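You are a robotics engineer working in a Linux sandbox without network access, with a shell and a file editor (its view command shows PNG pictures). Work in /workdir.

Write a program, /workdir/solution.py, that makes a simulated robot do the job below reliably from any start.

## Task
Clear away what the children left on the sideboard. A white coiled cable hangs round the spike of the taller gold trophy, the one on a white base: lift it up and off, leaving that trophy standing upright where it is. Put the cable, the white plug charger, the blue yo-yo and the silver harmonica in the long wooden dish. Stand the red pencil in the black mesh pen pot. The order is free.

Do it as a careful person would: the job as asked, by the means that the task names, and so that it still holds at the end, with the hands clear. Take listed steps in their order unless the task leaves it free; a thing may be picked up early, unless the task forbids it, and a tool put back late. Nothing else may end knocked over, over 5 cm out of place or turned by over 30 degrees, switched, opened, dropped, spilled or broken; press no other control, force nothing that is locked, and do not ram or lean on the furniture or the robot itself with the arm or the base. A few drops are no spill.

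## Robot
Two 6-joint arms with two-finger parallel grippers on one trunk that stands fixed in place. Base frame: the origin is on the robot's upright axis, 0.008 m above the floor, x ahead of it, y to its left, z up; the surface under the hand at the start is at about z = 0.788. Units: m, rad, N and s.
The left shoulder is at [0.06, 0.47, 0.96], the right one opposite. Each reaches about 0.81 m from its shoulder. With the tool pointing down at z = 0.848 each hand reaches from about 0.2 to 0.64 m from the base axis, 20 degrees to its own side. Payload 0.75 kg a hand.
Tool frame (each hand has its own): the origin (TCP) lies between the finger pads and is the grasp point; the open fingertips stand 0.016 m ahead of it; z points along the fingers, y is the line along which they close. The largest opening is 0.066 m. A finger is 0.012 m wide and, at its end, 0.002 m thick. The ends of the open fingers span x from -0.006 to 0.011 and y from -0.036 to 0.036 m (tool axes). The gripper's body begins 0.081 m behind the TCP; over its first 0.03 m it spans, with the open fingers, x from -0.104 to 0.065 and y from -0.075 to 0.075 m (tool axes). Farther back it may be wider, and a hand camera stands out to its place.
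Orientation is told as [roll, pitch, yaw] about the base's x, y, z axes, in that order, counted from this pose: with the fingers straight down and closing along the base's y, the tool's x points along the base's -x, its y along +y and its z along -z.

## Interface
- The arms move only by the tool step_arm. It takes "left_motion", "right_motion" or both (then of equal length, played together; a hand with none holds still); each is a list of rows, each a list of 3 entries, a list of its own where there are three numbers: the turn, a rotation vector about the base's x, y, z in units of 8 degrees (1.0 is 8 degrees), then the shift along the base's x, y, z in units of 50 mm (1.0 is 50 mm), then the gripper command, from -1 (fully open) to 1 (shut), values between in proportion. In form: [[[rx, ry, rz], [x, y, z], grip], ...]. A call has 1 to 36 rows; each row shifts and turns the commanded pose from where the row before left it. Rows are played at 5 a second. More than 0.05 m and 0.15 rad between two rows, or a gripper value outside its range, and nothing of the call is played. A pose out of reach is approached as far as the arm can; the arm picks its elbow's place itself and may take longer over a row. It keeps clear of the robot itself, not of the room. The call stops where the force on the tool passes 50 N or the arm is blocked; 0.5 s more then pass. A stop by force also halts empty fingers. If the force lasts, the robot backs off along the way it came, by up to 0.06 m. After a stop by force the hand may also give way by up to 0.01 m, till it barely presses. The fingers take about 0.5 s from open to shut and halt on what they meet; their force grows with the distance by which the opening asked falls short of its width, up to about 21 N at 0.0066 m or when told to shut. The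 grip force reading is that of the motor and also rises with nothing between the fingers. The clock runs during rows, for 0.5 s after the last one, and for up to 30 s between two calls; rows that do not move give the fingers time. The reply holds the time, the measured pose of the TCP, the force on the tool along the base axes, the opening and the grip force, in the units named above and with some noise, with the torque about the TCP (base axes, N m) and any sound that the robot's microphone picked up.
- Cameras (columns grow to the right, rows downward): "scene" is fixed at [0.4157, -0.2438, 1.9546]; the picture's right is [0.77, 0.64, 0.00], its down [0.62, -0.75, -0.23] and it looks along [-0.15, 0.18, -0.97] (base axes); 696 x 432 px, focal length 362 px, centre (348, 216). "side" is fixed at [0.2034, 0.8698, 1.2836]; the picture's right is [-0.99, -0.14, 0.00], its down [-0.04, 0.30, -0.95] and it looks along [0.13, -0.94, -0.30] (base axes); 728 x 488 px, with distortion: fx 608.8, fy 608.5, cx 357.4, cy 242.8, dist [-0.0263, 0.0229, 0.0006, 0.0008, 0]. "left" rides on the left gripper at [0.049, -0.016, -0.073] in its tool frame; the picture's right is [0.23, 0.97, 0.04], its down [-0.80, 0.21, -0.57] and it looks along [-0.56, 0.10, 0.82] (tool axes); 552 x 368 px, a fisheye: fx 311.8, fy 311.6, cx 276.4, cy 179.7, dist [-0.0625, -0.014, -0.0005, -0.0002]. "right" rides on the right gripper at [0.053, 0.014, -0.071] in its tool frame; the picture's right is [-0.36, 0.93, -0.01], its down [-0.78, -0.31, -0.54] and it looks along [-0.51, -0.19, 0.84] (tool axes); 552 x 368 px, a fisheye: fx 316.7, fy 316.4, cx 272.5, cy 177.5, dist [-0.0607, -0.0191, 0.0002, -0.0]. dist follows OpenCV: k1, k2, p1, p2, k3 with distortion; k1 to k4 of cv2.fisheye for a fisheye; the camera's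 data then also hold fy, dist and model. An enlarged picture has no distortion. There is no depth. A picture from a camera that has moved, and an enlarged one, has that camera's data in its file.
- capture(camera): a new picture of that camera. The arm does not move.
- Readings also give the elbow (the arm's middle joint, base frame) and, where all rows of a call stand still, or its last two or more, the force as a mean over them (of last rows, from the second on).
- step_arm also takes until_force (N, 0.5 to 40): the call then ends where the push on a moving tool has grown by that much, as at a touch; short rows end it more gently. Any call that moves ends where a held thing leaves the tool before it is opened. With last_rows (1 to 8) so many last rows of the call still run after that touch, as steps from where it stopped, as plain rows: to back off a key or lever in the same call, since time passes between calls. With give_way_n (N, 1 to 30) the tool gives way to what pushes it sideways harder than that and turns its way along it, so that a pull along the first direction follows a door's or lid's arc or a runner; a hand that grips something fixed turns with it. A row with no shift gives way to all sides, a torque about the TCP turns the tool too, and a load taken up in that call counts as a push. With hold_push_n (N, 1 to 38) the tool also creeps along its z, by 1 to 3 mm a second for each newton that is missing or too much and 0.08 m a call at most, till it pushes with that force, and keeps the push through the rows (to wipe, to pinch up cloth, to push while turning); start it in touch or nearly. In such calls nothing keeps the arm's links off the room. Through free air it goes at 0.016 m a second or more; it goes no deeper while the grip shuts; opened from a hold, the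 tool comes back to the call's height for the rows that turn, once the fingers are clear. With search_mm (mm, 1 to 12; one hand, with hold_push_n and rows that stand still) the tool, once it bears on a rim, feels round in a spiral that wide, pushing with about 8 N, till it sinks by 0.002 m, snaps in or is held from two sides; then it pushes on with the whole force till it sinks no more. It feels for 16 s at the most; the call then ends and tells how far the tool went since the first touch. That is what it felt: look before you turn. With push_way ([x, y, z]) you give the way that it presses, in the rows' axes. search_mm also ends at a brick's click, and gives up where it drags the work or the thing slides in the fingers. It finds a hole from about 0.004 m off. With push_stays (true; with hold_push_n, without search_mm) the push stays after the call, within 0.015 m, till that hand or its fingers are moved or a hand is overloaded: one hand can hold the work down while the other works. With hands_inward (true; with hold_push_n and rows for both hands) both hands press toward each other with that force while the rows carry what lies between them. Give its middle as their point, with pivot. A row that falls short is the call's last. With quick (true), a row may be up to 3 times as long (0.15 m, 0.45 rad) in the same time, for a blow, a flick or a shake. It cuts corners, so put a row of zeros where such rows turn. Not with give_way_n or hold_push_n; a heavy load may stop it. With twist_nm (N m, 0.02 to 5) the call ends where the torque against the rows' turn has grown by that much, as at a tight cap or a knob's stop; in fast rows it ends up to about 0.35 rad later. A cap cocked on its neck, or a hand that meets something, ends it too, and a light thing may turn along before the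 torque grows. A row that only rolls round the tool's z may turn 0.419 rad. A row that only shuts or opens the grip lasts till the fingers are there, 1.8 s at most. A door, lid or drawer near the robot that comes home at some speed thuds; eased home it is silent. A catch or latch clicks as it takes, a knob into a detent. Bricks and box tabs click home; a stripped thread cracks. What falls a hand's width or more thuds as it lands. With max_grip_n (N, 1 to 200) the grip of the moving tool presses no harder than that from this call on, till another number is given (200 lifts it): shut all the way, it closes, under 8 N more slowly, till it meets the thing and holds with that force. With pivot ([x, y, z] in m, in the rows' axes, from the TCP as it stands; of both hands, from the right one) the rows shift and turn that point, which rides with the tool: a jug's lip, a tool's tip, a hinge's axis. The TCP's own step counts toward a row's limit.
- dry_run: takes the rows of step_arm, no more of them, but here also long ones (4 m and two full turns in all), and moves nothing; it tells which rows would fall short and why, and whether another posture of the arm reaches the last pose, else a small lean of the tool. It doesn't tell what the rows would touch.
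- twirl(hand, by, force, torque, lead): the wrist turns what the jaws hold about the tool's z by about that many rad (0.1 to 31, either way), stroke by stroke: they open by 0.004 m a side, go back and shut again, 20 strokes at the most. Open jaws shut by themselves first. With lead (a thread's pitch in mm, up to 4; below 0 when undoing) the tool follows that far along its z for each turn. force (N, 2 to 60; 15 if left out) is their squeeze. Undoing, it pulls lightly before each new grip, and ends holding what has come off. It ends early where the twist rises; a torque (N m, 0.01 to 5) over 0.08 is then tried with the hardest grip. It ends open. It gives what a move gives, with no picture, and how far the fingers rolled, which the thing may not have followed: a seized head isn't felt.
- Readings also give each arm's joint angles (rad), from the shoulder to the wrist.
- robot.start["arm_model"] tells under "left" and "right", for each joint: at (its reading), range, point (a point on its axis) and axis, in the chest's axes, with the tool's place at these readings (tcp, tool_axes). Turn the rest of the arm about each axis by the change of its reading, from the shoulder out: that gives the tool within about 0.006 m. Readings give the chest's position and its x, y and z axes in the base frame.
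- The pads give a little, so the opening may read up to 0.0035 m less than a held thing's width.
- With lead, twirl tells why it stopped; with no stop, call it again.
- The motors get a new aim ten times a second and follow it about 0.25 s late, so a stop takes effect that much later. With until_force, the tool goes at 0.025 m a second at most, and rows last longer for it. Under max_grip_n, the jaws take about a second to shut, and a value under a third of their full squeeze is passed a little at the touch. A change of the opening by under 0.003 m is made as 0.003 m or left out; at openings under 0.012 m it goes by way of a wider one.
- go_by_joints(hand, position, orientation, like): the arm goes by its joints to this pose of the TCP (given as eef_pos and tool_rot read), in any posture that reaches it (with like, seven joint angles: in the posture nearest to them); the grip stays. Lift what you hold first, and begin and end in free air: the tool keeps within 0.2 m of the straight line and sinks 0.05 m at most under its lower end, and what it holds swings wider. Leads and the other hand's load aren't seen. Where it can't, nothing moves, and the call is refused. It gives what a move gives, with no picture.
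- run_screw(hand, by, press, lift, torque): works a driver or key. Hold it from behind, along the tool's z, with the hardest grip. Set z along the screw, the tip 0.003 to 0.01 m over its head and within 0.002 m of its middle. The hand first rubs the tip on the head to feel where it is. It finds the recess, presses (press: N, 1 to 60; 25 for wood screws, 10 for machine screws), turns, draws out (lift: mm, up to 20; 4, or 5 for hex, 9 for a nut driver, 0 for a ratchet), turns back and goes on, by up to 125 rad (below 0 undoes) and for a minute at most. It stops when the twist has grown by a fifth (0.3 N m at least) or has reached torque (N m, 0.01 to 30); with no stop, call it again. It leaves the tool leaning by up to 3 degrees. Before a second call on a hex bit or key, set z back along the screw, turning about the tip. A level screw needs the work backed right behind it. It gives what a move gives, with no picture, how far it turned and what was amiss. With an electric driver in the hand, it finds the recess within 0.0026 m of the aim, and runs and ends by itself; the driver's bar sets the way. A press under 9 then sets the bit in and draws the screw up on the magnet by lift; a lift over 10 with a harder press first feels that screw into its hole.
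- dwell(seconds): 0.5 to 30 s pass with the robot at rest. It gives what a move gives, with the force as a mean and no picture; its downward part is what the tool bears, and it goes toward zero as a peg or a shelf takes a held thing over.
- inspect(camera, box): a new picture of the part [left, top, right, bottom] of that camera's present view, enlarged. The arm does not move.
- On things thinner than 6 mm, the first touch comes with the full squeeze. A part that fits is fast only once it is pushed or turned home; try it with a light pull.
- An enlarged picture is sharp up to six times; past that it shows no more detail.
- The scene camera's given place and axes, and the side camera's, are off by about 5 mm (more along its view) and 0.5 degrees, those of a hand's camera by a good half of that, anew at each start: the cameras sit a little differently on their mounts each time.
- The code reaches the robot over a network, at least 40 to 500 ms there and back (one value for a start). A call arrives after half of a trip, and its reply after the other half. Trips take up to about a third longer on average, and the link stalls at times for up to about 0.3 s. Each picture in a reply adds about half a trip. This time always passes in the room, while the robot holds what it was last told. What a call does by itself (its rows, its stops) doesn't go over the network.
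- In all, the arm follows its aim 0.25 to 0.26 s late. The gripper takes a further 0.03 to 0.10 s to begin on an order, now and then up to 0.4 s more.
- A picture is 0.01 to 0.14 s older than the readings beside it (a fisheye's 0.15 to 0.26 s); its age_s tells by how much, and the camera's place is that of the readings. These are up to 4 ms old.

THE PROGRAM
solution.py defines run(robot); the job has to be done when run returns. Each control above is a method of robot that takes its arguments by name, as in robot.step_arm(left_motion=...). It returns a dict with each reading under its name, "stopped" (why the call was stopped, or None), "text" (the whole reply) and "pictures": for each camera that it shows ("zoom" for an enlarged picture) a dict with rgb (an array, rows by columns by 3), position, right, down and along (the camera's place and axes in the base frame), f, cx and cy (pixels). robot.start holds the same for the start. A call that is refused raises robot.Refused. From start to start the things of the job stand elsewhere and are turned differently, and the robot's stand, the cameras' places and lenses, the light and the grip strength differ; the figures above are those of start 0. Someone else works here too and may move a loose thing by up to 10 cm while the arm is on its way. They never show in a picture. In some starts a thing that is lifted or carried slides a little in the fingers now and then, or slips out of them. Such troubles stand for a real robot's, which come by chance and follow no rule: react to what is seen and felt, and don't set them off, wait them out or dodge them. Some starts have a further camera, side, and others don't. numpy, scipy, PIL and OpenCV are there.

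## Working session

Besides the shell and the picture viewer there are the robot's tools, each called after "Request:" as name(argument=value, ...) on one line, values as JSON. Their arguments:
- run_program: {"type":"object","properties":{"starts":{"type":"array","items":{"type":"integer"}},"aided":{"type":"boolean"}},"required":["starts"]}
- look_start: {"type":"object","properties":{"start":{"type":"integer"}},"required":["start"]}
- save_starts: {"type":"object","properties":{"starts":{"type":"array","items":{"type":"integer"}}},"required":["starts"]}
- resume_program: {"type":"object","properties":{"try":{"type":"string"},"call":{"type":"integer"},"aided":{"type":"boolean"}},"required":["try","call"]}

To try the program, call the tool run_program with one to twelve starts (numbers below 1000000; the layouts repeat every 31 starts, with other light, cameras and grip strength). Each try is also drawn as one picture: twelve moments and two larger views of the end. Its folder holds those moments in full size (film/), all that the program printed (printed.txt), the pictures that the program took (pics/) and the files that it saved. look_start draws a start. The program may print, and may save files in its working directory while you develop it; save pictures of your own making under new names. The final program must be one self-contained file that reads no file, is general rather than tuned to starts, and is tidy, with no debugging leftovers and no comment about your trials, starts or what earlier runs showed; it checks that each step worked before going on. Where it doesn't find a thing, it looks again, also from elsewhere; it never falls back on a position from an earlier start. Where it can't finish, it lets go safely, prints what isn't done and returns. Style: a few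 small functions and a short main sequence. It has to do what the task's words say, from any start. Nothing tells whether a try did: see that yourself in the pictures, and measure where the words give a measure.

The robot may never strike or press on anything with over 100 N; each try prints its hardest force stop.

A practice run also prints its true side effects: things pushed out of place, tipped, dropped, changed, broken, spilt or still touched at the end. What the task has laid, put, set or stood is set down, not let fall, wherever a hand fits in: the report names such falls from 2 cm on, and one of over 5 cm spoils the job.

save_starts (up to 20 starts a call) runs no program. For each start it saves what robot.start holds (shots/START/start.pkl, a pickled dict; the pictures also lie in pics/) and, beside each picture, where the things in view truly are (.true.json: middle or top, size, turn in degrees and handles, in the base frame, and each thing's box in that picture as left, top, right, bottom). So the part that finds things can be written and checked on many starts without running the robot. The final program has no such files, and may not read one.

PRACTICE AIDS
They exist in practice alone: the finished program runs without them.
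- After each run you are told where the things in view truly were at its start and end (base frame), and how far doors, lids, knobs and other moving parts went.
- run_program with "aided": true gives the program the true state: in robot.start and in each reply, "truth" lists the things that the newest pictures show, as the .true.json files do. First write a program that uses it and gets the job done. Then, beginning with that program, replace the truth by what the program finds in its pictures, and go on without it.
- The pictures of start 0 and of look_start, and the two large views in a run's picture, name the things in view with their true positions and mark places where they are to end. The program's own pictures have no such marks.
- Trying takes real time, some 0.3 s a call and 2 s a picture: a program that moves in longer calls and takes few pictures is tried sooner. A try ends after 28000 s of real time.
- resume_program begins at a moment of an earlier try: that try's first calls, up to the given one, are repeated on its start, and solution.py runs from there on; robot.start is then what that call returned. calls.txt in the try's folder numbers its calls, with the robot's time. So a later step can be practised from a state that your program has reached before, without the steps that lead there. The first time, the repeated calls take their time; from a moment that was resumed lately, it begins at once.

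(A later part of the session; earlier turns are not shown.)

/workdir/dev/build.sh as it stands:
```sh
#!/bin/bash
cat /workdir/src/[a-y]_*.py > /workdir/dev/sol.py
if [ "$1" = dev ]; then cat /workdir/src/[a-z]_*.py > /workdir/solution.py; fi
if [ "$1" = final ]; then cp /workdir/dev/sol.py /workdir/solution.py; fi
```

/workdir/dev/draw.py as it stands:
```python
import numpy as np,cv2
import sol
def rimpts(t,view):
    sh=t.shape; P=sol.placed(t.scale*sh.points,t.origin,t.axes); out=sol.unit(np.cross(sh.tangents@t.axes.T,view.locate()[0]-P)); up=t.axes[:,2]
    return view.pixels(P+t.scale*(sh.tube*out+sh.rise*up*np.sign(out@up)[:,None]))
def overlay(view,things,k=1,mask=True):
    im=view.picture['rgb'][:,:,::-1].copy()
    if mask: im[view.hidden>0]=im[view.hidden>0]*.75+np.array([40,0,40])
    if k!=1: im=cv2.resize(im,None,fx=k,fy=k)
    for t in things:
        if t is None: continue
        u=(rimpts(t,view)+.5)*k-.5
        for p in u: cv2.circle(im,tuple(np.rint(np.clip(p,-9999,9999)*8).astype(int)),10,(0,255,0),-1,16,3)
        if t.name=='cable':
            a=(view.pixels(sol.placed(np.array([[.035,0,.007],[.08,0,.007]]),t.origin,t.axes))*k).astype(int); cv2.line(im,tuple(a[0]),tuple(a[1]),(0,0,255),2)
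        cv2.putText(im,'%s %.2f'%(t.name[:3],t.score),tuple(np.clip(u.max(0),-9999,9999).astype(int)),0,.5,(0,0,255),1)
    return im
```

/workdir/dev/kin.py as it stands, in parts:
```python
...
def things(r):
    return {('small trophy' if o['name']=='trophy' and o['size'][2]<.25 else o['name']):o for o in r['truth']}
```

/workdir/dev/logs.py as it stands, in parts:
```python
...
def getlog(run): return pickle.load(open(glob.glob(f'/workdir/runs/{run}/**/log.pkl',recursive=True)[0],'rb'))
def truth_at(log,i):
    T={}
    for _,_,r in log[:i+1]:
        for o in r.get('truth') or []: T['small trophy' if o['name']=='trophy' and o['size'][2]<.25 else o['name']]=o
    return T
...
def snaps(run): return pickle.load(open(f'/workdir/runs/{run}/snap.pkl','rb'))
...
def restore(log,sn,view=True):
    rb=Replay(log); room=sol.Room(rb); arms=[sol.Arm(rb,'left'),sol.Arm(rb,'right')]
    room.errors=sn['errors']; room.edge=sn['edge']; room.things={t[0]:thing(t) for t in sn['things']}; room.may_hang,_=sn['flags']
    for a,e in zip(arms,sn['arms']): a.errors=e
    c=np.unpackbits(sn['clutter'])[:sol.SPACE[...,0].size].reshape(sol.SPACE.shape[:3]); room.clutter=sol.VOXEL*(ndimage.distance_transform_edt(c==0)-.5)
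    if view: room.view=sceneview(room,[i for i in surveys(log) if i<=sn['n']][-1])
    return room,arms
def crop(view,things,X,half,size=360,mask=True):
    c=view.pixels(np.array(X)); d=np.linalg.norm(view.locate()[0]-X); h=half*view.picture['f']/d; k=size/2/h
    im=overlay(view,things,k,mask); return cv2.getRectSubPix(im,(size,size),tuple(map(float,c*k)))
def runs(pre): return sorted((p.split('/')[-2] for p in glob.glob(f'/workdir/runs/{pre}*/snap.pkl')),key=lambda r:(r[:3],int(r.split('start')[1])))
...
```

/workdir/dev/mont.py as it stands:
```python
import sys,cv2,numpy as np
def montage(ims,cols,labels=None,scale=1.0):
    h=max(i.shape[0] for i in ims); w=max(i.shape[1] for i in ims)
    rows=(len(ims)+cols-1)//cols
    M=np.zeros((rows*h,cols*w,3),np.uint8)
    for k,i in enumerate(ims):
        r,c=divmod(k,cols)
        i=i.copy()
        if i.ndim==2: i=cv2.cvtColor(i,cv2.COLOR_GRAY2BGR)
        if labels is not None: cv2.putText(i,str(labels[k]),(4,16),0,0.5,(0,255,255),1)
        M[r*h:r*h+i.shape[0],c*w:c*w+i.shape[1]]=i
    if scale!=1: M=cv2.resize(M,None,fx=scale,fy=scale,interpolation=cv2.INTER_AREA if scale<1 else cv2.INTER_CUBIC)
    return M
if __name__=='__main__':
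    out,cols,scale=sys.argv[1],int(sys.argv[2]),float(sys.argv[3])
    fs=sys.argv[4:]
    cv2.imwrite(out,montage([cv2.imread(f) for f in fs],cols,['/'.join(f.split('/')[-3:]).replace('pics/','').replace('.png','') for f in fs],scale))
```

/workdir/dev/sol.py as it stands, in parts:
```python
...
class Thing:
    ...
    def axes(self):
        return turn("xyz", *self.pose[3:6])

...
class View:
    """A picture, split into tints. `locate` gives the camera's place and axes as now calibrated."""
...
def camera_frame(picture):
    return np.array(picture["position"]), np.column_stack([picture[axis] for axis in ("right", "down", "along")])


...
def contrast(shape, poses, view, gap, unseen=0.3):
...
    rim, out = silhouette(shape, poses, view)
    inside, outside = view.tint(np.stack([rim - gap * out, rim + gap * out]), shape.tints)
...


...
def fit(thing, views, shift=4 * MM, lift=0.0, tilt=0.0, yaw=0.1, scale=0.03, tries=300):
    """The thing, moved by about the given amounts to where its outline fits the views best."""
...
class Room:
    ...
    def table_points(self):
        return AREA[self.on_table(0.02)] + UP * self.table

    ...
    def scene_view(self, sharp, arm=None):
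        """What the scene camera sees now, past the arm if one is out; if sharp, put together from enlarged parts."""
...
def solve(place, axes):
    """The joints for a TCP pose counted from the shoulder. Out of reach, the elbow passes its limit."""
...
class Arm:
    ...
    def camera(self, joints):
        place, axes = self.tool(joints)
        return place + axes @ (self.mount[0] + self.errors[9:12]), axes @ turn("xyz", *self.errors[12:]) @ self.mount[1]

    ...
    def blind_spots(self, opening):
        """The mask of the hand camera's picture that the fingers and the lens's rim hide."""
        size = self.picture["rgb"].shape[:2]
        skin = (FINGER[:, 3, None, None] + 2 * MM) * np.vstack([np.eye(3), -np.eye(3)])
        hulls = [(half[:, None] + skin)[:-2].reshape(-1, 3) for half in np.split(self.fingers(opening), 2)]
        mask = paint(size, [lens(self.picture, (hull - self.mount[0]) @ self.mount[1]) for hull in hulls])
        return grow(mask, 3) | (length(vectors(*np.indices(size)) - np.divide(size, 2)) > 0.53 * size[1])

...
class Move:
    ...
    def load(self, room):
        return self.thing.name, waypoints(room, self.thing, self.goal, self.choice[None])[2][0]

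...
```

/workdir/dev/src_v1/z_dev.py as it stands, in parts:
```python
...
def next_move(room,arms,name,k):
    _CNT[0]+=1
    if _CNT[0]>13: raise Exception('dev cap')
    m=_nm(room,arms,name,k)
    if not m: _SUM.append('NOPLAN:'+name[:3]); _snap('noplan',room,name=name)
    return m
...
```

```bash
cd /workdir; dev/build.sh final; cp solution.py dev/final_v2.py; diff dev/final_v1.py solution.py; python3 -c "import ast;ast.parse(open('solution.py').read())"; python3 -c "
L=[0,3,6,9,10,11,17,18,20,21,22,23,24,25,26,27,28,29,30,1,2,4,5,7,8,12,13,14,15,16,19]
print([31*(3001+137*i)+l for i,l in enumerate(L)])"
```

```text
1123c1123
< def dish_cost(room, thing, corners):
---
> def dish_cost(room, thing, corners, yaw):
1129a1130,1131
>     if thing.name == "cable":  # with its plugs to the left, the coil would crowd the charger
>         off_slot += 0.04 * excess(np.sin(yaw))
1155c1157
<         cost += dish_cost(room, thing, lying)
---
>         cost += dish_cost(room, thing, lying, choices[:, YAW])
[93031, 97281, 101531, 105781, 110029, 114277, 118530, 122778, 127027, 131275, 135523, 139771, 144019, 148267, 152515, 156763, 161011, 165259, 169507, 173725, 177973, 182222, 186470, 190719, 194967, 199218, 203466, 207714, 211962, 216210, 220460]
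```

Request:
run_program(starts=[93031,97281,101531,105781,110029,114277,118530,122778,127027,131275,135523,139771])

```text
start 93031: the program ran to its end; ended at 492 s after 237 calls; force stops 0; side effects: none; picture: runs/019_start93031/film.png
truly, at the start (base frame, m): coiled cable middle [0.43, 0.279, 1.018]; carved wooden dish middle [0.492, -0.257, 0.81], turned -109.0 degrees; plug charger middle [0.412, 0.14, 0.799], turned -130.0 degrees; yo-yo middle [0.282, 0.027, 0.805], turned 94.0 degrees; harmonica middle [0.335, -0.134, 0.798], turned -171.0 degrees; coloured pencil middle [0.435, -0.036, 0.791], turned -90.0 degrees; pen pot middle [0.338, -0.326, 0.836], turned 122.0 degrees; trophy middle [0.428, 0.289, 0.961], turned -85.0 degrees; framed certificate middle [0.675, 0.117, 0.912], turned -92.0 degrees
truly, at the end (base frame, m): coiled cable middle [0.493, -0.257, 0.801]; carved wooden dish middle [0.493, -0.256, 0.81], turned -109.0 degrees; plug charger middle [0.474, -0.329, 0.807], turned -10.0 degrees; yo-yo middle [0.516, -0.187, 0.813], turned -1.0 degrees; harmonica middle [0.499, -0.241, 0.82], turned 121.0 degrees; coloured pencil middle [0.34, -0.316, 0.855], turned 164.0 degrees; pen pot middle [0.338, -0.326, 0.836], turned 122.0 degrees; trophy middle [0.426, 0.296, 0.961], turned -82.0 degrees
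truly, parts that move: disc player power button slides from 0 (shut) to 3 (open) mm: -0 at the start, -0 to -0 on the way, -0 at the end; disc player play button slides from 0 (shut) to 3 (open) mm: -0 at the start, -0 to -0 on the way, -0 at the end; sliding window catch slides from 0 (shut) to 20 (open) mm: 20 at the start, 20 to 20 on the way, 20 at the end

start 97281: the program ran to its end; ended at 561 s after 251 calls; force stops 0; side effects: none; picture: runs/019_start97281/film.png
truly, at the start (base frame, m): coiled cable middle [0.39, 0.224, 1.024]; carved wooden dish middle [0.435, -0.208, 0.829], turned -101.0 degrees; plug charger middle [0.555, 0.105, 0.816], turned -83.0 degrees; yo-yo middle [0.366, 0.099, 0.822], turned 174.0 degrees; harmonica middle [0.297, -0.011, 0.814], turned -95.0 degrees; coloured pencil middle [0.428, 0.0, 0.808], turned -94.0 degrees; pen pot middle [0.262, -0.14, 0.853], turned -10.0 degrees; trophy middle [0.396, 0.232, 0.969], turned -139.0 degrees; disc player eject button middle [0.423, 0.682, 0.834], slid to -0.0 (shut 0.0, open 0.003); disc player play button middle [0.417, 0.595, 0.834], slid to -0.0 (shut 0.0, open 0.003); disc player power button middle [0.414, 0.56, 0.834], slid to -0.0 (shut 0.0, open 0.003); disc tray middle [0.504, 0.775, 0.829], slid to 0.0 (shut 0.0, open 0.148); disc player middle [0.536, 0.702, 0.832], turned -94.0 degrees
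truly, at the end (base frame, m): coiled cable middle [0.436, -0.201, 0.82]; carved wooden dish middle [0.435, -0.205, 0.829], turned -101.0 degrees; plug charger middle [0.414, -0.287, 0.825], turned 163.0 degrees; yo-yo middle [0.449, -0.123, 0.831], turned 178.0 degrees; harmonica middle [0.439, -0.185, 0.838], turned -142.0 degrees; coloured pencil middle [0.285, -0.134, 0.88], turned -139.0 degrees; pen pot middle [0.262, -0.14, 0.853], turned -10.0 degrees; trophy middle [0.396, 0.232, 0.969], turned -140.0 degrees
truly, parts that move: disc player eject button slides from 0 (shut) to 3 (open) mm: -0 at the start, -0 to -0 on the way, -0 at the end; disc player play button slides from 0 (shut) to 3 (open) mm: -0 at the start, -0 to -0 on the way, -0 at the end; disc player power button slides from 0 (shut) to 3 (open) mm: -0 at the start, -0 to -0 on the way, -0 at the end; disc tray slides from 0 (shut) to 148 (open) mm: 0 at the start, 0 to 0 on the way, 0 at the end; sliding window catch slides from 0 (shut) to 20 (open) mm: 20 at the start, 20 to 20 on the way, 20 at the end; sideboard second sliding door slides from 0 (shut) to 580 (open) mm: 0 at the start, 0 to 0 on the way, 0 at the end

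start 101531: the program ran to its end; ended at 501 s after 248 calls; force stops 0; side effects: none; picture: runs/019_start101531/film.png
truly, at the start (base frame, m): coiled cable middle [0.546, 0.381, 1.031]; carved wooden dish middle [0.592, -0.098, 0.827], turned -100.0 degrees; plug charger middle [0.551, 0.107, 0.816], turned 71.0 degrees; yo-yo middle [0.336, 0.22, 0.82], turned 168.0 degrees; harmonica middle [0.422, -0.158, 0.814], turned 49.0 degrees; coloured pencil middle [0.445, 0.005, 0.807], turned -92.0 degrees; pen pot middle [0.38, -0.32, 0.853], turned -136.0 degrees; trophy middle [0.553, 0.384, 0.974], turned -166.0 degrees; disc player eject button middle [0.418, 0.686, 0.834], slid to -0.0 (shut 0.0, open 0.003); disc player play button middle [0.414, 0.599, 0.834], slid to -0.0 (shut 0.0, open 0.003); disc player power button middle [0.413, 0.564, 0.834], slid to -0.0 (shut 0.0, open 0.003); disc tray middle [0.496, 0.781, 0.828], slid to 0.0 (shut 0.0, open 0.148); disc player middle [0.53, 0.71, 0.832], turned -92.0 degrees
truly, at the end (base frame, m): coiled cable middle [0.597, -0.095, 0.818]; carved wooden dish middle [0.592, -0.098, 0.827], turned -99.0 degrees; plug charger middle [0.583, -0.171, 0.825], turned 18.0 degrees; yo-yo middle [0.603, -0.022, 0.832], turned -90.0 degrees; harmonica middle [0.607, -0.085, 0.836], turned -128.0 degrees; coloured pencil middle [0.39, -0.327, 0.871], turned 27.0 degrees; pen pot middle [0.38, -0.321, 0.853], turned -136.0 degrees; trophy middle [0.553, 0.384, 0.974], turned -166.0 degrees
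truly, parts that move: disc player eject button slides from 0 (shut) to 3 (open) mm: -0 at the start, -0 to -0 on the way, -0 at the end; disc player play button slides from 0 (shut) to 3 (open) mm: -0 at the start, -0 to -0 on the way, -0 at the end; disc player power button slides from 0 (shut) to 3 (open) mm: -0 at the start, -0 to -0 on the way, -0 at the end; disc tray slides from 0 (shut) to 148 (open) mm: 0 at the start, 0 to 0 on the way, 0 at the end; sliding window catch slides from 0 (shut) to 20 (open) mm: 20 at the start, 20 to 20 on the way, 20 at the end; louvred window shutter slides from 0 (shut) to 560 (open) mm: 0 at the start, 0 to 0 on the way, 0 at the end; sideboard second sliding door slides from 0 (shut) to 580 (open) mm: 0 at the start, 0 to 0 on the way, 0 at the end

start 105781: the program ran to its end; ended at 530 s after 260 calls; force stops 0; side effects: none; picture: runs/019_start105781/film.png
truly, at the start (base frame, m): coiled cable middle [0.595, 0.278, 1.02]; carved wooden dish middle [0.673, -0.24, 0.814], turned -84.0 degrees; plug charger middle [0.61, 0.098, 0.803], turned -10.0 degrees; yo-yo middle [0.374, 0.004, 0.809], turned 176.0 degrees; harmonica middle [0.382, -0.13, 0.801], turned 87.0 degrees; coloured pencil middle [0.502, -0.055, 0.794], turned -83.0 degrees; pen pot middle [0.467, -0.175, 0.84], turned -13.0 degrees; trophy middle [0.589, 0.286, 0.963], turned -62.0 degrees; disc player eject button middle [0.372, 0.615, 0.821], slid to -0.0 (shut 0.0, open 0.003); disc player play button middle [0.382, 0.528, 0.821], slid to -0.0 (shut 0.0, open 0.003); disc tray middle [0.435, 0.721, 0.815], slid to 0.0 (shut 0.0, open 0.148); disc player power button middle [0.386, 0.494, 0.821], slid to -0.0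 (shut 0.0, open 0.003); disc player middle [0.48, 0.655, 0.819], turned -83.0 degrees
truly, at the end (base frame, m): coiled cable middle [0.672, -0.239, 0.805]; carved wooden dish middle [0.672, -0.24, 0.814], turned -84.0 degrees; plug charger middle [0.675, -0.318, 0.811], turned -175.0 degrees; yo-yo middle [0.664, -0.164, 0.818], turned 170.0 degrees; harmonica middle [0.671, -0.223, 0.823], turned -131.0 degrees; coloured pencil middle [0.463, -0.182, 0.87], turned 160.0 degrees; pen pot middle [0.467, -0.175, 0.84], turned -13.0 degrees; trophy middle [0.589, 0.286, 0.963], turned -62.0 degrees
truly, parts that move: disc player eject button slides from 0 (shut) to 3 (open) mm: -0 at the start, -0 to -0 on the way, -0 at the end; disc player play button slides from 0 (shut) to 3 (open) mm: -0 at the start, -0 to -0 on the way, -0 at the end; disc tray slides from 0 (shut) to 148 (open) mm: 0 at the start, 0 to 0 on the way, 0 at the end; disc player power button slides from 0 (shut) to 3 (open) mm: -0 at the start, -0 to -0 on the way, -0 at the end; sliding window catch slides from 0 (shut) to 20 (open) mm: 20 at the start, 20 to 20 on the way, 20 at the end; louvred window shutter slides from 0 (shut) to 560 (open) mm: 0 at the start, 0 to 0 on the way, 0 at the end; sideboard second sliding door slides from 0 (shut) to 580 (open) mm: 0 at the start, 0 to 0 on the way, 0 at the end

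start 110029: the program ran to its end; ended at 549 s after 264 calls; force stops 0; side effects: none; picture: runs/019_start110029/film.png
truly, at the start (base frame, m): coiled cable middle [0.538, 0.204, 1.029], turned -143.0 degrees; carved wooden dish middle [0.578, -0.087, 0.824], turned -101.0 degrees; plug charger middle [0.325, 0.106, 0.813], turned -158.0 degrees; yo-yo middle [0.381, 0.268, 0.817], turned -116.0 degrees; harmonica middle [0.317, -0.085, 0.81], turned -116.0 degrees; coloured pencil middle [0.442, 0.0, 0.803], turned -87.0 degrees; pen pot middle [0.463, -0.34, 0.849], turned -95.0 degrees; trophy middle [0.55, 0.213, 0.971], turned -143.0 degrees; disc player eject button middle [0.349, 0.675, 0.83], slid to -0.0 (shut 0.0, open 0.003); disc player play button middle [0.354, 0.589, 0.83], slid to -0.0 (shut 0.0, open 0.003); disc player power button middle [0.356, 0.554, 0.83], slid to -0.0 (shut 0.0, open 0.003); disc tray middle [0.417, 0.778, 0.824], slid to 0.0 (shut 0.0, open 0.148); disc player middle [0.459, 0.71, 0.828], turned -87.0 degrees
truly, at the end (base frame, m): coiled cable middle [0.577, -0.082, 0.816], turned -100.0 degrees; carved wooden dish middle [0.58, -0.076, 0.824], turned -102.0 degrees; plug charger middle [0.56, -0.155, 0.822], turned 171.0 degrees; yo-yo middle [0.593, 0.0, 0.826], turned -159.0 degrees; harmonica middle [0.582, -0.054, 0.833], turned -151.0 degrees; coloured pencil middle [0.443, -0.326, 0.876], turned 85.0 degrees; pen pot middle [0.463, -0.34, 0.849], turned -95.0 degrees; trophy middle [0.553, 0.215, 0.971], turned -142.0 degrees
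truly, parts that move: disc player eject button slides from 0 (shut) to 3 (open) mm: -0 at the start, -0 to -0 on the way, -0 at the end; disc player play button slides from 0 (shut) to 3 (open) mm: -0 at the start, -0 to -0 on the way, -0 at the end; disc player power button slides from 0 (shut) to 3 (open) mm: -0 at the start, -0 to -0 on the way, -0 at the end; disc tray slides from 0 (shut) to 148 (open) mm: 0 at the start, 0 to 0 on the way, 0 at the end; sliding window catch slides from 0 (shut) to 20 (open) mm: 20 at the start, 20 to 20 on the way, 20 at the end

start 114277: the program ran to its end; ended at 536 s after 290 calls; force stops 0; side effects: none; picture: runs/019_start114277/film.png
truly, at the start (base frame, m): coiled cable middle [0.525, 0.318, 0.997], turned 79.0 degrees; carved wooden dish middle [0.625, -0.106, 0.82], turned -105.0 degrees; plug charger middle [0.448, 0.22, 0.805], turned 116.0 degrees; yo-yo middle [0.339, 0.172, 0.811], turned -12.0 degrees; harmonica middle [0.471, -0.055, 0.805], turned -9.0 degrees; coloured pencil middle [0.474, 0.098, 0.798], turned -93.0 degrees; pen pot middle [0.328, -0.211, 0.843], turned 13.0 degrees; trophy middle [0.518, 0.277, 0.954], turned 79.0 degrees; television middle [0.419, -0.752, 1.047], turned -93.0 degrees
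truly, at the end (base frame, m): coiled cable middle [0.62, -0.107, 0.811], turned -91.0 degrees; carved wooden dish middle [0.622, -0.106, 0.82], turned -105.0 degrees; plug charger middle [0.603, -0.195, 0.815], turned -15.0 degrees; yo-yo middle [0.641, -0.022, 0.821], turned -43.0 degrees; harmonica middle [0.623, -0.084, 0.829], turned 25.0 degrees; coloured pencil middle [0.336, -0.185, 0.872], turned -13.0 degrees; pen pot middle [0.328, -0.211, 0.843], turned 13.0 degrees; trophy middle [0.519, 0.277, 0.954], turned 78.0 degrees
truly, parts that move: disc player power button slides from 0 (shut) to 3 (open) mm: -0 at the start, -0 to -0 on the way, -0 at the end; sliding window catch slides from 0 (shut) to 20 (open) mm: 20 at the start, 20 to 20 on the way, 20 at the end; disc player play button slides from 0 (shut) to 3 (open) mm: -0 at the start, -0 to -0 on the way, -0 at the end; sideboard second sliding door slides from 0 (shut) to 580 (open) mm: 0 at the start, 0 to 0 on the way, 0 at the end

start 118530: the program ran to its end; ended at 561 s after 262 calls; force stops 0; side effects: none; picture: runs/019_start118530/film.png
truly, at the start (base frame, m): coiled cable middle [0.554, 0.346, 1.034]; carved wooden dish middle [0.567, -0.038, 0.828], turned -97.0 degrees; plug charger middle [0.493, 0.226, 0.816], turned 120.0 degrees; yo-yo middle [0.341, 0.317, 0.821], turned -30.0 degrees; harmonica middle [0.377, 0.039, 0.814], turned 15.0 degrees; coloured pencil middle [0.478, 0.098, 0.807], turned -94.0 degrees; pen pot middle [0.344, -0.217, 0.853], turned -4.0 degrees; trophy middle [0.564, 0.35, 0.976], turned -166.0 degrees; television middle [0.398, -0.751, 1.056], turned -95.0 degrees; disc player play button middle [0.471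, 0.693, 0.834], slid to -0.0 (shut 0.0, open 0.003); disc player power button middle [0.468, 0.658, 0.834], slid to -0.0 (shut 0.0, open 0.003); disc player eject button middle [0.478, 0.78, 0.834], slid to -0.0 (shut 0.0, open 0.003)
truly, at the end (base frame, m): coiled cable middle [0.562, -0.04, 0.819]; carved wooden dish middle [0.568, -0.039, 0.828], turned -98.0 degrees; plug charger middle [0.562, -0.113, 0.827], turned 102.0 degrees; yo-yo middle [0.583, 0.039, 0.83], turned -142.0 degrees; harmonica middle [0.573, -0.023, 0.837], turned 37.0 degrees; coloured pencil middle [0.349, -0.227, 0.872], turned 11.0 degrees; pen pot middle [0.344, -0.217, 0.853], turned -4.0 degrees; trophy middle [0.565, 0.35, 0.977], turned -166.0 degrees
truly, parts that move: disc player play button slides from 0 (shut) to 3 (open) mm: -0 at the start, -0 to -0 on the way, -0 at the end; disc player power button slides from 0 (shut) to 3 (open) mm: -0 at the start, -0 to -0 on the way, -0 at the end; disc player eject button slides from 0 (shut) to 3 (open) mm: -0 at the start, -0 to -0 on the way, -0 at the end; sliding window catch slides from 0 (shut) to 20 (open) mm: 20 at the start, 20 to 20 on the way, 20 at the end

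start 122778: the program ran to its end; ended at 1323 s after 617 calls; force stops 0; side effects: none; picture: runs/019_start122778/film.png
truly, at the start (base frame, m): coiled cable middle [0.471, 0.107, 1.013]; carved wooden dish middle [0.602, -0.243, 0.812], turned 92.0 degrees; plug charger middle [0.39, 0.094, 0.801], turned 149.0 degrees; yo-yo middle [0.343, 0.179, 0.806], turned -69.0 degrees; harmonica middle [0.405, -0.204, 0.799], turned -44.0 degrees; coloured pencil middle [0.449, -0.06, 0.793], turned -91.0 degrees; pen pot middle [0.38, -0.317, 0.838], turned 135.0 degrees; trophy middle [0.482, 0.111, 0.957], turned -168.0 degrees; disc player eject button middle [0.403, 0.62, 0.819], slid to -0.0 (shut 0.0, open 0.003); disc player play button middle [0.402, 0.533, 0.819], slid to -0.0 (shut 0.0, open 0.003); disc player power button middle [0.402, 0.498, 0.819], slid to -0.0 (shut 0.0, open 0.003); disc tray middle [0.478, 0.718, 0.814], slid to 0.0 (shut 0.0, open 0.148); disc player middle [0.515, 0.647, 0.817], turned -91.0 degrees
truly, at the end (base frame, m): coiled cable middle [0.469, 0.108, 1.013]; carved wooden dish middle [0.602, -0.242, 0.812], turned 92.0 degrees; plug charger middle [0.614, -0.302, 0.809], turned 61.0 degrees; yo-yo middle [0.596, -0.172, 0.815], turned -105.0 degrees; harmonica middle [0.602, -0.249, 0.808], turned 61.0 degrees; coloured pencil middle [0.383, -0.307, 0.857], turned 176.0 degrees; pen pot middle [0.38, -0.317, 0.838], turned 135.0 degrees; trophy middle [0.482, 0.111, 0.957], turned -168.0 degrees
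truly, parts that move: disc player eject button slides from 0 (shut) to 3 (open) mm: -0 at the start, -0 to -0 on the way, -0 at the end; disc player play button slides from 0 (shut) to 3 (open) mm: -0 at the start, -0 to -0 on the way, -0 at the end; disc player power button slides from 0 (shut) to 3 (open) mm: -0 at the start, -0 to -0 on the way, -0 at the end; disc tray slides from 0 (shut) to 148 (open) mm: 0 at the start, 0 to 0 on the way, 0 at the end; sliding window catch slides from 0 (shut) to 20 (open) mm: 20 at the start, 20 to 20 on the way, 20 at the end
Not done: the cable is not in the dish.

start 127027: the program ran to its end; ended at 567 s after 293 calls; force stops 0; side effects: none; picture: runs/019_start127027/film.png
truly, at the start (base frame, m): coiled cable middle [0.496, 0.378, 1.01], turned 81.0 degrees; carved wooden dish middle [0.7, -0.181, 0.814], turned -71.0 degrees; plug charger middle [0.549, 0.139, 0.804], turned -147.0 degrees; yo-yo middle [0.429, 0.09, 0.811], turned 26.0 degrees; harmonica middle [0.516, -0.151, 0.803], turned 138.0 degrees; coloured pencil middle [0.544, 0.03, 0.795], turned -92.0 degrees; pen pot middle [0.488, -0.339, 0.841], turned -68.0 degrees; trophy middle [0.488, 0.356, 0.955], turned 81.0 degrees; disc player power button middle [0.511, 0.59, 0.822], slid to -0.0 (shut 0.0, open 0.003); disc player play button middle [0.512, 0.625, 0.822], slid to -0.0 (shut 0.0, open 0.003); television middle [0.499, -0.821, 1.044], turned -92.0 degrees
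truly, at the end (base frame, m): coiled cable middle [0.707, -0.19, 0.807], turned 127.0 degrees; carved wooden dish middle [0.7, -0.181, 0.814], turned -71.0 degrees; plug charger middle [0.721, -0.257, 0.813], turned -159.0 degrees; yo-yo middle [0.671, -0.111, 0.822], turned 1.0 degrees; harmonica middle [0.707, -0.206, 0.824], turned 57.0 degrees; coloured pencil middle [0.496, -0.345, 0.859], turned 119.0 degrees; pen pot middle [0.488, -0.339, 0.841], turned -68.0 degrees; trophy middle [0.487, 0.357, 0.955], turned 81.0 degrees
truly, parts that move: disc player power button slides from 0 (shut) to 3 (open) mm: -0 at the start, -0 to -0 on the way, -0 at the end; disc player play button slides from 0 (shut) to 3 (open) mm: -0 at the start, -0 to -0 on the way, -0 at the end; disc player eject button slides from 0 (shut) to 3 (open) mm: -0 at the start, -0 to -0 on the way, -0 at the end; disc tray slides from 0 (shut) to 148 (open) mm: 0 at the start, 0 to 0 on the way, 0 at the end; sliding window catch slides from 0 (shut) to 20 (open) mm: 20 at the start, 20 to 20 on the way, 20 at the end; sideboard second sliding door slides from 0 (shut) to 580 (open) mm: 0 at the start, 0 to 0 on the way, 0 at the end

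start 131275: the program ran to its end; ended at 549 s after 252 calls; force stops 0; side effects: none; picture: runs/019_start131275/film.png
truly, at the start (base frame, m): coiled cable middle [0.553, 0.241, 1.022]; carved wooden dish middle [0.591, -0.173, 0.82], turned 105.0 degrees; plug charger middle [0.489, 0.15, 0.81], turned -58.0 degrees; yo-yo middle [0.365, 0.272, 0.817], turned 117.0 degrees; harmonica middle [0.289, -0.02, 0.809], turned 8.0 degrees; coloured pencil middle [0.443, 0.069, 0.801], turned -95.0 degrees; pen pot middle [0.325, -0.173, 0.846], turned -32.0 degrees; trophy middle [0.552, 0.25, 0.966], turned -88.0 degrees; disc player play button middle [0.445, 0.664, 0.827], slid to -0.0 (shut 0.0, open 0.003); disc player power button middle [0.442, 0.629, 0.827], slid to -0.0 (shut 0.0, open 0.003); disc player eject button middle [0.453, 0.751, 0.827], slid to -0.0 (shut 0.0, open 0.003)
truly, at the end (base frame, m): coiled cable middle [0.581, -0.166, 0.811]; carved wooden dish middle [0.586, -0.166, 0.82], turned 105.0 degrees; plug charger middle [0.609, -0.236, 0.819], turned 23.0 degrees; yo-yo middle [0.564, -0.093, 0.825], turned 22.0 degrees; harmonica middle [0.582, -0.15, 0.83], turned -118.0 degrees; coloured pencil middle [0.31, -0.193, 0.873], turned 6.0 degrees; pen pot middle [0.325, -0.173, 0.846], turned -32.0 degrees; trophy middle [0.55, 0.248, 0.966], turned -88.0 degrees
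truly, parts that move: disc player play button slides from 0 (shut) to 3 (open) mm: -0 at the start, -0 to -0 on the way, -0 at the end; disc player power button slides from 0 (shut) to 3 (open) mm: -0 at the start, -0 to -0 on the way, -0 at the end; disc player eject button slides from 0 (shut) to 3 (open) mm: -0 at the start, -0 to -0 on the way, -0 at the end; sliding window catch slides from 0 (shut) to 20 (open) mm: 20 at the start, 20 to 20 on the way, 20 at the end

start 135523: the program ran to its end; ended at 622 s after 252 calls; force stops 0; side effects: none; picture: runs/019_start135523/film.png
truly, at the start (base frame, m): coiled cable middle [0.496, 0.169, 1.017]; carved wooden dish middle [0.569, -0.095, 0.822], turned -79.0 degrees; plug charger middle [0.399, 0.243, 0.81], turned -175.0 degrees; yo-yo middle [0.369, 0.076, 0.815], turned -18.0 degrees; harmonica middle [0.357, -0.119, 0.809], turned 136.0 degrees; coloured pencil middle [0.433, -0.004, 0.802], turned -88.0 degrees; pen pot middle [0.362, -0.256, 0.847], turned 132.0 degrees; trophy middle [0.505, 0.163, 0.962], turned 140.0 degrees; disc player eject button middle [0.36, 0.674, 0.828], slid to -0.0 (shut 0.0, open 0.003); disc player play button middle [0.363, 0.587, 0.828], slid to -0.0 (shut 0.0, open 0.003); disc player power button middle [0.364, 0.552, 0.828], slid to -0.0 (shut 0.0, open 0.003); disc tray middle [0.431, 0.775, 0.823], slid to 0.0 (shut 0.0, open 0.148); disc player middle [0.471, 0.706, 0.826], turned -88.0 degrees
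truly, at the end (base frame, m): coiled cable middle [0.575, -0.108, 0.813]; carved wooden dish middle [0.565, -0.09, 0.822], turned -78.0 degrees; plug charger middle [0.584, -0.167, 0.832], turned 85.0 degrees; yo-yo middle [0.553, -0.012, 0.825], turned -10.0 degrees; harmonica middle [0.572, -0.09, 0.831], turned -114.0 degrees; coloured pencil middle [0.357, -0.245, 0.866], turned 170.0 degrees; pen pot middle [0.362, -0.256, 0.847], turned 132.0 degrees; trophy middle [0.505, 0.163, 0.962], turned 140.0 degrees
truly, parts that move: disc player eject button slides from 0 (shut) to 3 (open) mm: -0 at the start, -0 to -0 on the way, -0 at the end; disc player play button slides from 0 (shut) to 3 (open) mm: -0 at the start, -0 to -0 on the way, -0 at the end; disc player power button slides from 0 (shut) to 3 (open) mm: -0 at the start, -0 to -0 on the way, -0 at the end; disc tray slides from 0 (shut) to 148 (open) mm: 0 at the start, 0 to 0 on the way, 0 at the end; sliding window catch slides from 0 (shut) to 20 (open) mm: 20 at the start, 20 to 20 on the way, 20 at the end

start 139771: the program ran to its end; ended at 511 s after 272 calls; force stops 0; side effects: none; picture: runs/019_start139771/film.png
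truly, at the start (base frame, m): coiled cable middle [0.534, 0.233, 1.022]; carved wooden dish middle [0.514, -0.093, 0.816], turned -106.0 degrees; plug charger middle [0.425, 0.255, 0.804], turned 96.0 degrees; yo-yo middle [0.275, 0.139, 0.808], turned 56.0 degrees; harmonica middle [0.372, -0.062, 0.802], turned 62.0 degrees; coloured pencil middle [0.412, 0.015, 0.795], turned -93.0 degrees; pen pot middle [0.269, -0.091, 0.841], turned 134.0 degrees; trophy middle [0.53, 0.223, 0.964], turned 61.0 degrees; disc player eject button middle [0.397, 0.696, 0.822], slid to -0.0 (shut 0.0, open 0.003); disc player play button middle [0.392, 0.61, 0.822], slid to -0.0 (shut 0.0, open 0.003); disc tray middle [0.476, 0.79, 0.816], slid to 0.0 (shut 0.0, open 0.148); disc player middle [0.51, 0.718, 0.82], turned -93.0 degrees; television middle [0.351, -0.835, 1.044], turned -93.0 degrees
truly, at the end (base frame, m): coiled cable middle [0.515, -0.091, 0.807]; carved wooden dish middle [0.514, -0.093, 0.816], turned -106.0 degrees; plug charger middle [0.496, -0.175, 0.813], turned -8.0 degrees; yo-yo middle [0.537, -0.015, 0.818], turned 24.0 degrees; harmonica middle [0.515, -0.075, 0.825], turned -154.0 degrees; coloured pencil middle [0.267, -0.081, 0.859], turned -122.0 degrees; pen pot middle [0.269, -0.091, 0.841], turned 134.0 degrees; trophy middle [0.53, 0.223, 0.965], turned 61.0 degrees
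truly, parts that move: disc player eject button slides from 0 (shut) to 3 (open) mm: -0 at the start, -0 to -0 on the way, -0 at the end; disc player play button slides from 0 (shut) to 3 (open) mm: -0 at the start, -0 to -0 on the way, -0 at the end; disc tray slides from 0 (shut) to 148 (open) mm: 0 at the start, 0 to 0 on the way, 0 at the end; sliding window catch slides from 0 (shut) to 20 (open) mm: 20 at the start, 20 to 20 on the way, 20 at the end; sideboard second sliding door slides from 0 (shut) to 580 (open) mm: 0 at the start, 0 to 0 on the way, 0 at the end; disc player power button slides from 0 (shut) to 3 (open) mm: -0 at the start, -0 to -0 on the way, -0 at the end
```

```bash
cd /workdir/runs; r=019_start122778; ls $r/pics | grep png | grep -v zoom | sed 's/.png//' | awk -F_ '$1>55' | sed 's/_left/L/;s/_right/R/;s/_scene/S/' | tr '\n' ' '; echo; cd ../dev; python3 - <<'E'
from logs import *
for run in runs('01'):
    if int(run[9:])%31!=18: continue
    log=getlog(run); T=truth_at(log,10); print(run,T['trophy']['centre'],T['coiled cable']['centre'],[l for l in open(f'/workdir/runs/{run}/notes.txt') if 'MOVE' in l][0])
E
grep -h "plan .* cable table" ../runs/01[3-7]*/notes.txt | awk '{print $4,$7}' | paste - - | awk '{m=($2<$4)?$2:$4; printf "%s(%s) ",m,($2<$4)?"l":"r"}'
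```

```text
056R 060R 064R 068S 076L 080L 083L 087S 089L 090S 097S 106L 109L 113L 118S 120L 121S 127S 134L 137L 141L 146R 149R 152R 157L 161L 165L 170S 172L 173S 179S 187R 200S 202R 211S 219R 230S 239R 252S 254R 262S 270R 283S 285R 294S 302R 314S 316R 317S 326S 334L 338L 341L 346R 349R 352R 354S 361L 364L 367L 371R 374R 378R 382L 385L 389L 394S 396L 397S 403S 410L 413L 416L 420R 423R 428R 431S 438L 442L 446L 450R 453R 458R 461S 468L 472L 475L 479R 482R 485R 490L 493L 496L 499S 501L 502S 508S 515L 518L 521L 525R 529R 532R 538L 542L 545L 549S 551L 552S 558S 565L 569L 572L 576R 579R 582R 586L 590L 593L 596S 598L 599S 605S 613L 617L 620L 624R 627R 631R 637L 640L 643L 646S 648L 649S 655S 
012_start49 [0.482, 0.111, 0.957] [0.47, 0.107, 1.013] [77 158.7] MOVE left cable table 16.6 [-0.47, -0.02, -1.05, 0.3, -0.02, -0.06, -0.09, -0.03, -0.13, 0.0, 0.0, -0.75, 0.14, -0.16, -0.2, 0.03, -1.23]

013_start80 [0.482, 0.111, 0.957] [0.469, 0.108, 1.013] [64 157.5] MOVE left cable table 16.9 [-0.6, -0.12, -1.05, 0.3, -0.0, -0.18, 0.01, 0.14, -0.01, -0.01, 0.1, -0.35, -0.41, 0.17, 0.03, 2.97]

015_start777777 [0.482, 0.111, 0.957] [0.469, 0.107, 1.013] [69 169.4] MOVE left cable table 19.3 [-1.31, -0.04, -1.05, 0.3, -0.01, -0.04, -0.03, 0.08, -0.0, 0.0, -0.56, 0.02, -0.03, 0.2, -0.01, -2.51]

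017_start24818 [0.482, 0.111, 0.957] [0.47, 0.107, 1.013] [65 183.6] MOVE left cable table 21.6 [-0.66, -0.27, -1.05, 0.3, 0.01, -0.07, -0.31, 0.18, 0.0, -0.01, -0.43, 0.02, -0.79, -0.24, 0.0, -1.61]

10.3(l) 17.2(l) 11.5(l) 8.5(l) 10.7(l) 8.4(l) 11.2(l) 7.8(l) 16.9(l) 21.6(l) 14.9(l) 10.5(l) 4.9(l) 10.7(l) 9.9(l) 8.2(l) 4.6(l) 4.4(l) 8.4(l) 11.3(l) 11.0(l) 11.1(l) 10.3(l) 10.2(l) 12.8(l) 8.9(l) 8.0(l) 18.4(l) 12.2(l) 9.8(l) 6.8(l) 6.9(l) 12.4(l) 9.2(l) 6.7(l) 19.3(l) 12.6(l) 11.6(l) 10.0(l) 11.3(l) 4.8(l) 7.7(l) 21.6(l) 8.8(l) 9.6(l) 10.5(l) 12.6(l) 14.0(l) 17.6(l) 9.5(l) 
```

View /workdir/runs/019_start122778/film.png

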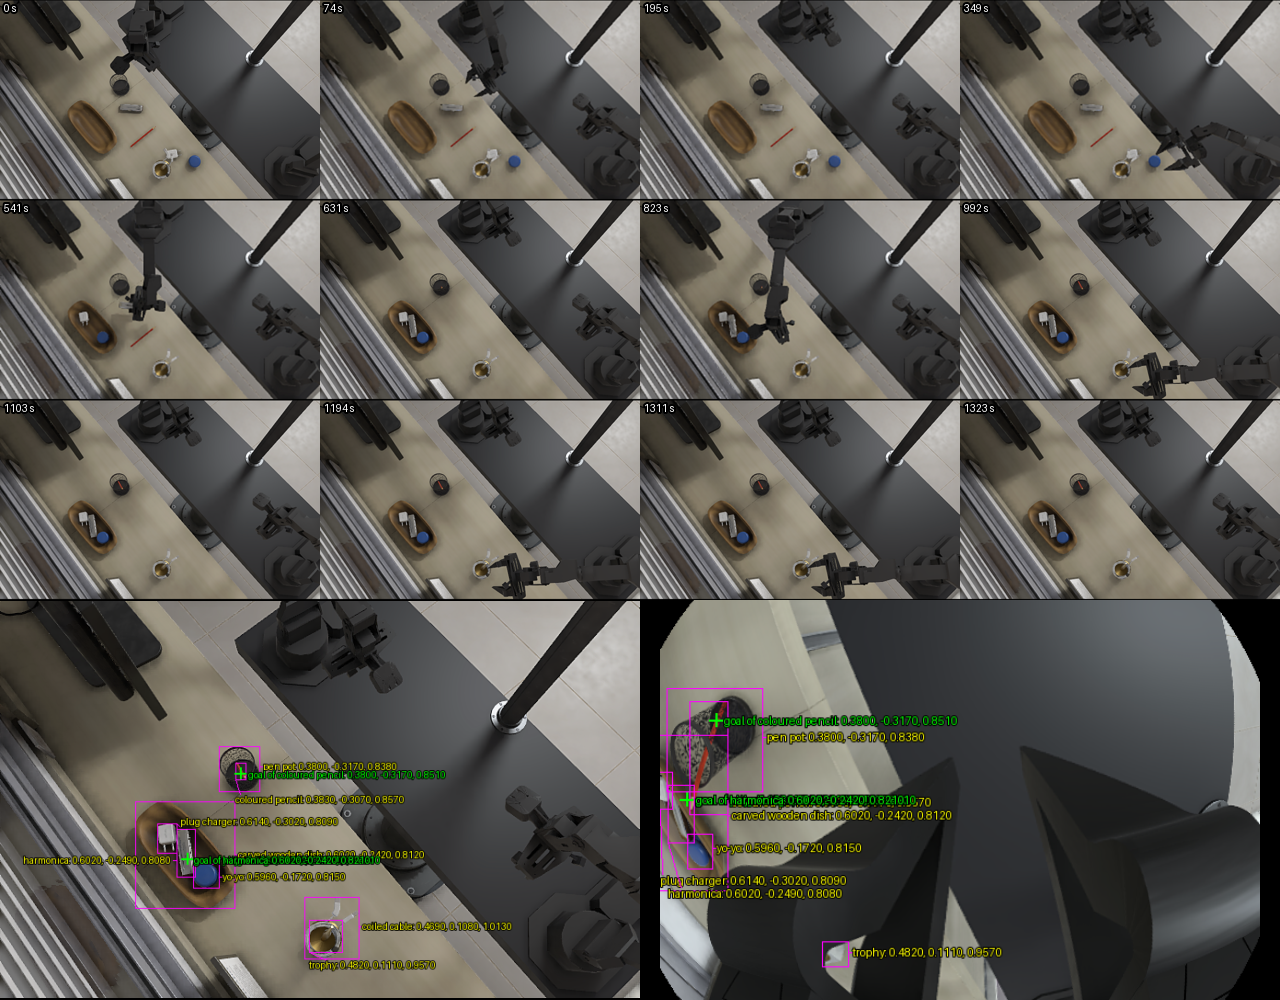

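```bash
cd /workdir; sed -i 's/_CNT\[0\]>13/_CNT[0]>2/' src/z_dev.py; dev/build.sh dev; sed -i 's/_CNT\[0\]>2/_CNT[0]>13/' src/z_dev.py; grep -n "def contrast" -A42 src/c_vision.py
```

```text
109:def contrast(shape, poses, view, gap, unseen=0.3):
110-    """For each pose, how much of the shape's outline shows a step in its tint (-1 to 1; `unseen` if hidden)."""
111-    rim, out = silhouette(shape, poses, view)
112-    inside, outside = view.tint(np.stack([rim - gap * out, rim + gap * out]), shape.tints)
113-    return np.nan_to_num(np.tanh(inside - outside), nan=unseen).mean(axis=1)
114-
115-
116-def merit(thing, view):
117-    """A match's score; more for faint mesh, less for a pale thing that is dark in parts or part of something larger."""
118-    if thing.name not in ("harmonica", "charger"):
119-        return thing.score + 0.08 * (thing.name == "pen pot")
120-    rim, out = silhouette(thing.shape, thing.pose[None], view)
121-    dark = np.nan_to_num(view.tint(rim - 5 * MM * out, DARK) - 0.6).clip(0, 1).mean()
122-    crowded = (view.tint(rim + 0.01 * out, WHITE) > 0.6).mean() + view.look_up(view.busy, rim + 0.03 * out).mean()
123-    next_to_it = thing.pose + np.outer([-2, 2], np.r_[thing.shape.blocks[0][1] * thing.axes[:, 0], np.zeros(4)])
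124-    runs_on = excess(contrast(thing.shape, next_to_it, view, 3.5 * MM, unseen=0).max(), 0.1)
125-    return thing.score - 0.5 * excess(dark + crowded + runs_on, 0.12)
126-
127-
128-def fit(thing, views, shift=4 * MM, lift=0.0, tilt=0.0, yaw=0.1, scale=0.03, tries=300):
129-    """The thing, moved by about the given amounts to where its outline fits the views best."""
130-    def cost(poses, gap):
131-        misshapen = excess(abs(poses[:, 6] - 1), thing.shape.size_range) + excess(length(poses[:, 3:5]), 0.85)
132-        return 10 * misshapen - sum(contrast(thing.shape, poses, view, gap) for view in views) / len(views)
133-
134-    has_sides = thing.shape.attitudes is OBLONG or thing.name == "trophy"
135-    spread = np.array([shift, shift, lift, tilt, tilt, yaw * has_sides, scale])
136-    seeds = np.vstack([thing.pose, thing.pose + spread * RANDOM.normal(size=(tries, 7))])
137-    spread = np.minimum(spread, [4 * MM, 4 * MM, 4 * MM, 0.15, 0.15, 0.1, 0.03])
138-    rough, _ = search(lambda poses: cost(poses, 3.5 * MM), seeds, spread, 7, tries // 75, 100 + tries // 8, 0.3)
139-    pose, _ = search(lambda poses: cost(poses, 1.2 * MM), rough[None], spread / 2, rounds=9)
140-    score = max(contrast(thing.shape, pose[None], view, 2.2 * MM)[0] for view in views)
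141-    return replace(thing, pose=pose, score=score)
142-
143-
144-def likely_poses(shape, view, z, allowed):
145-    """The few places in the allowed part of AREA where the view's edges look most like the shape."""
146-    main = (shape.tints == shape.tints[0]) & (shape.points[:, 2] == shape.points[0, 2])
147-    left, top, width, height = cv2.boundingRect(cv2.dilate(np.uint8(allowed), np.ones((61, 61))))
148-    part = np.s_[top:top + height + 2, left:left + width + 2]
149-    area, allowed, count = AREA[part], allowed[part], 6 if allowed.mean() > 0.03 else 2
150-    tint = view.tint(area + UP * (z + shape.points[0, 2]), shape.tints[0]).astype(np.float32)
151-    slopes = np.nan_to_num([cv2.Sobel(tint, -1, i, 1 - i, ksize=5) / 48 for i in (0, 1)])
```

Request:
run_program(starts=[122778], aided=true)

```text
start 122778: the program ran to its end; ended at 271 s after 127 calls; force stops 0; side effects: none; picture: runs/020_start122778/film.png
truly, at the start (base frame, m): coiled cable middle [0.471, 0.107, 1.013]; carved wooden dish middle [0.602, -0.243, 0.812], turned 92.0 degrees; plug charger middle [0.39, 0.094, 0.801], turned 149.0 degrees; yo-yo middle [0.343, 0.179, 0.806], turned -69.0 degrees; harmonica middle [0.405, -0.204, 0.799], turned -44.0 degrees; coloured pencil middle [0.449, -0.06, 0.793], turned -91.0 degrees; pen pot middle [0.38, -0.317, 0.838], turned 135.0 degrees; trophy middle [0.482, 0.111, 0.957], turned -168.0 degrees; disc player eject button middle [0.403, 0.62, 0.819], slid to -0.0 (shut 0.0, open 0.003); disc player play button middle [0.402, 0.533, 0.819], slid to -0.0 (shut 0.0, open 0.003); disc player power button middle [0.402, 0.498, 0.819], slid to -0.0 (shut 0.0, open 0.003); disc tray middle [0.478, 0.718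, 0.814], slid to 0.0 (shut 0.0, open 0.148); disc player middle [0.515, 0.647, 0.817], turned -91.0 degrees
truly, at the end (base frame, m): coiled cable middle [0.598, -0.243, 0.803]; carved wooden dish middle [0.602, -0.243, 0.812], turned 92.0 degrees; plug charger middle [0.39, 0.094, 0.801], turned 149.0 degrees; yo-yo middle [0.343, 0.179, 0.806], turned -69.0 degrees; harmonica middle [0.405, -0.204, 0.799], turned -44.0 degrees; coloured pencil middle [0.449, -0.06, 0.793], turned -91.0 degrees; pen pot middle [0.38, -0.317, 0.838], turned 135.0 degrees; trophy middle [0.483, 0.111, 0.957], turned -168.0 degrees
truly, parts that move: disc player eject button slides from 0 (shut) to 3 (open) mm: -0 at the start, -0 to -0 on the way, -0 at the end; disc player play button slides from 0 (shut) to 3 (open) mm: -0 at the start, -0 to -0 on the way, -0 at the end; disc player power button slides from 0 (shut) to 3 (open) mm: -0 at the start, -0 to -0 on the way, -0 at the end; disc tray slides from 0 (shut) to 148 (open) mm: 0 at the start, 0 to 0 on the way, 0 at the end; sliding window catch slides from 0 (shut) to 20 (open) mm: 20 at the start, 20 to 20 on the way, 20 at the end
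Traceback (most recent call last):
  File "solution.py", line 1494, in run
    try: _run(rb)
         ~~~~^^^^
  File "solution.py", line 1398, in run
    clear_away(room, arms)
    ~~~~~~~~~~^^^^^^^^^^^^
  File "solution.py", line 1386, in clear_away
    move = next_move(room, arms, name, setbacks[name])
  File "solution.py", line 1487, in next_move
    if _CNT[0]>2: raise Exception('dev cap')
                  ^^^^^^^^^^^^^^^^^^^^^^^^^^
Exception: dev cap

l:cab>tab r:cab>dis
```

```bash
cd /workdir/dev; ./build.sh final; cat > t49.py <<'E'
from logs import *
import json
def pic(run,n):
    f=glob.glob(f'/workdir/runs/{run}/pics/{n:03d}_*.png')[0]; p=json.load(open(f[:-3]+'json')); p['rgb']=cv2.imread(f)[...,::-1].copy(); return p
class Fake:
    def __init__(s,p): s.p=p
    def capture(s,camera): return {'pictures':{'scene':s.p}}
def views(run,n,room,arm):
    h=pic(run,n+2); eye,cam=sol.camera_frame(h); axes=cam@arm.mount[1].T; place=eye-axes@arm.mount[0]
    j=sol.solve(place-arm.shoulder,axes)
    A=type('A',(sol.Arm,),{'joints':j,'width':.066}); a=sol.copy(arm); a.__class__=A
    room.robot=Fake(pic(run,n))
    return [room.scene_view(False,a),sol.View(h,lambda:a.camera(j),a.blind_spots(.066),room.table_points())]
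if __name__=='__main__':
    log=getlog('020_start122778'); room,arms=restore(log,[s for s in snaps('020_start122778') if s['tag']=='move'][0],False); known=room.things['trophy']; print(known.pose*1e3)
    rows=[]
    for n in (87,118,170,394,499,549,596,646):
        V=views('019_start122778',n,room,arms[0]); M=[known]+[sol.fit(known,V,shift=s,scale=0,tries=3000) for s in (.002,.05)]
        P=np.array([m.pose for m in M]); print(n,[(100*sol.contrast(known.shape,P,v,.003)).round() for v in V],(P[1:,:2]-P[0,:2]).ravel()*1e3)
        if len(rows)<4: rows.append(np.vstack([crop(v,[M[0],M[2]],known.origin+[0,0,.15],.13,400) for v in V]))
    cv2.imwrite('../view/m1.png',np.hstack(rows))
E
python3 t49.py
```

```text
[ 483.   107.6  788.5    0.     0.   238.5 1012.5]
87 [array([ 3., 27., 30.], dtype=float32), array([17., 16., 30.], dtype=float32)] [ -4.7  -6.9 -11.4 188.7]
118 [array([ 4., 27., 30.], dtype=float32), array([22., 17., 30.], dtype=float32)] [ -5.8  -6.7 -10.1 164.1]
170 [array([ 3., 25., 30.], dtype=float32), array([22., 16., 30.], dtype=float32)] [ -9.3   2.5   2.  148.4]
394 [array([ 5., 28., 30.], dtype=float32), array([18., 12., 30.], dtype=float32)] [ -6.3  -7.2   7.7 177.9]
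499 [array([ 5.,  7., 30.], dtype=float32), array([21., 34., 30.], dtype=float32)] [  1.8   5.2   2.1 151.3]
549 [array([ 4., 22., 30.], dtype=float32), array([19., 15., 30.], dtype=float32)] [ -9.    2.7 -15.3 169.2]
596 [array([ 5., 11., 30.], dtype=float32), array([23., 32., 30.], dtype=float32)] [  1.6   4.8   4.6 144.4]
646 [array([ 4., 23., 30.], dtype=float32), array([16., 20., 30.], dtype=float32)] [ -5.   -5.3   7.  155. ]
```

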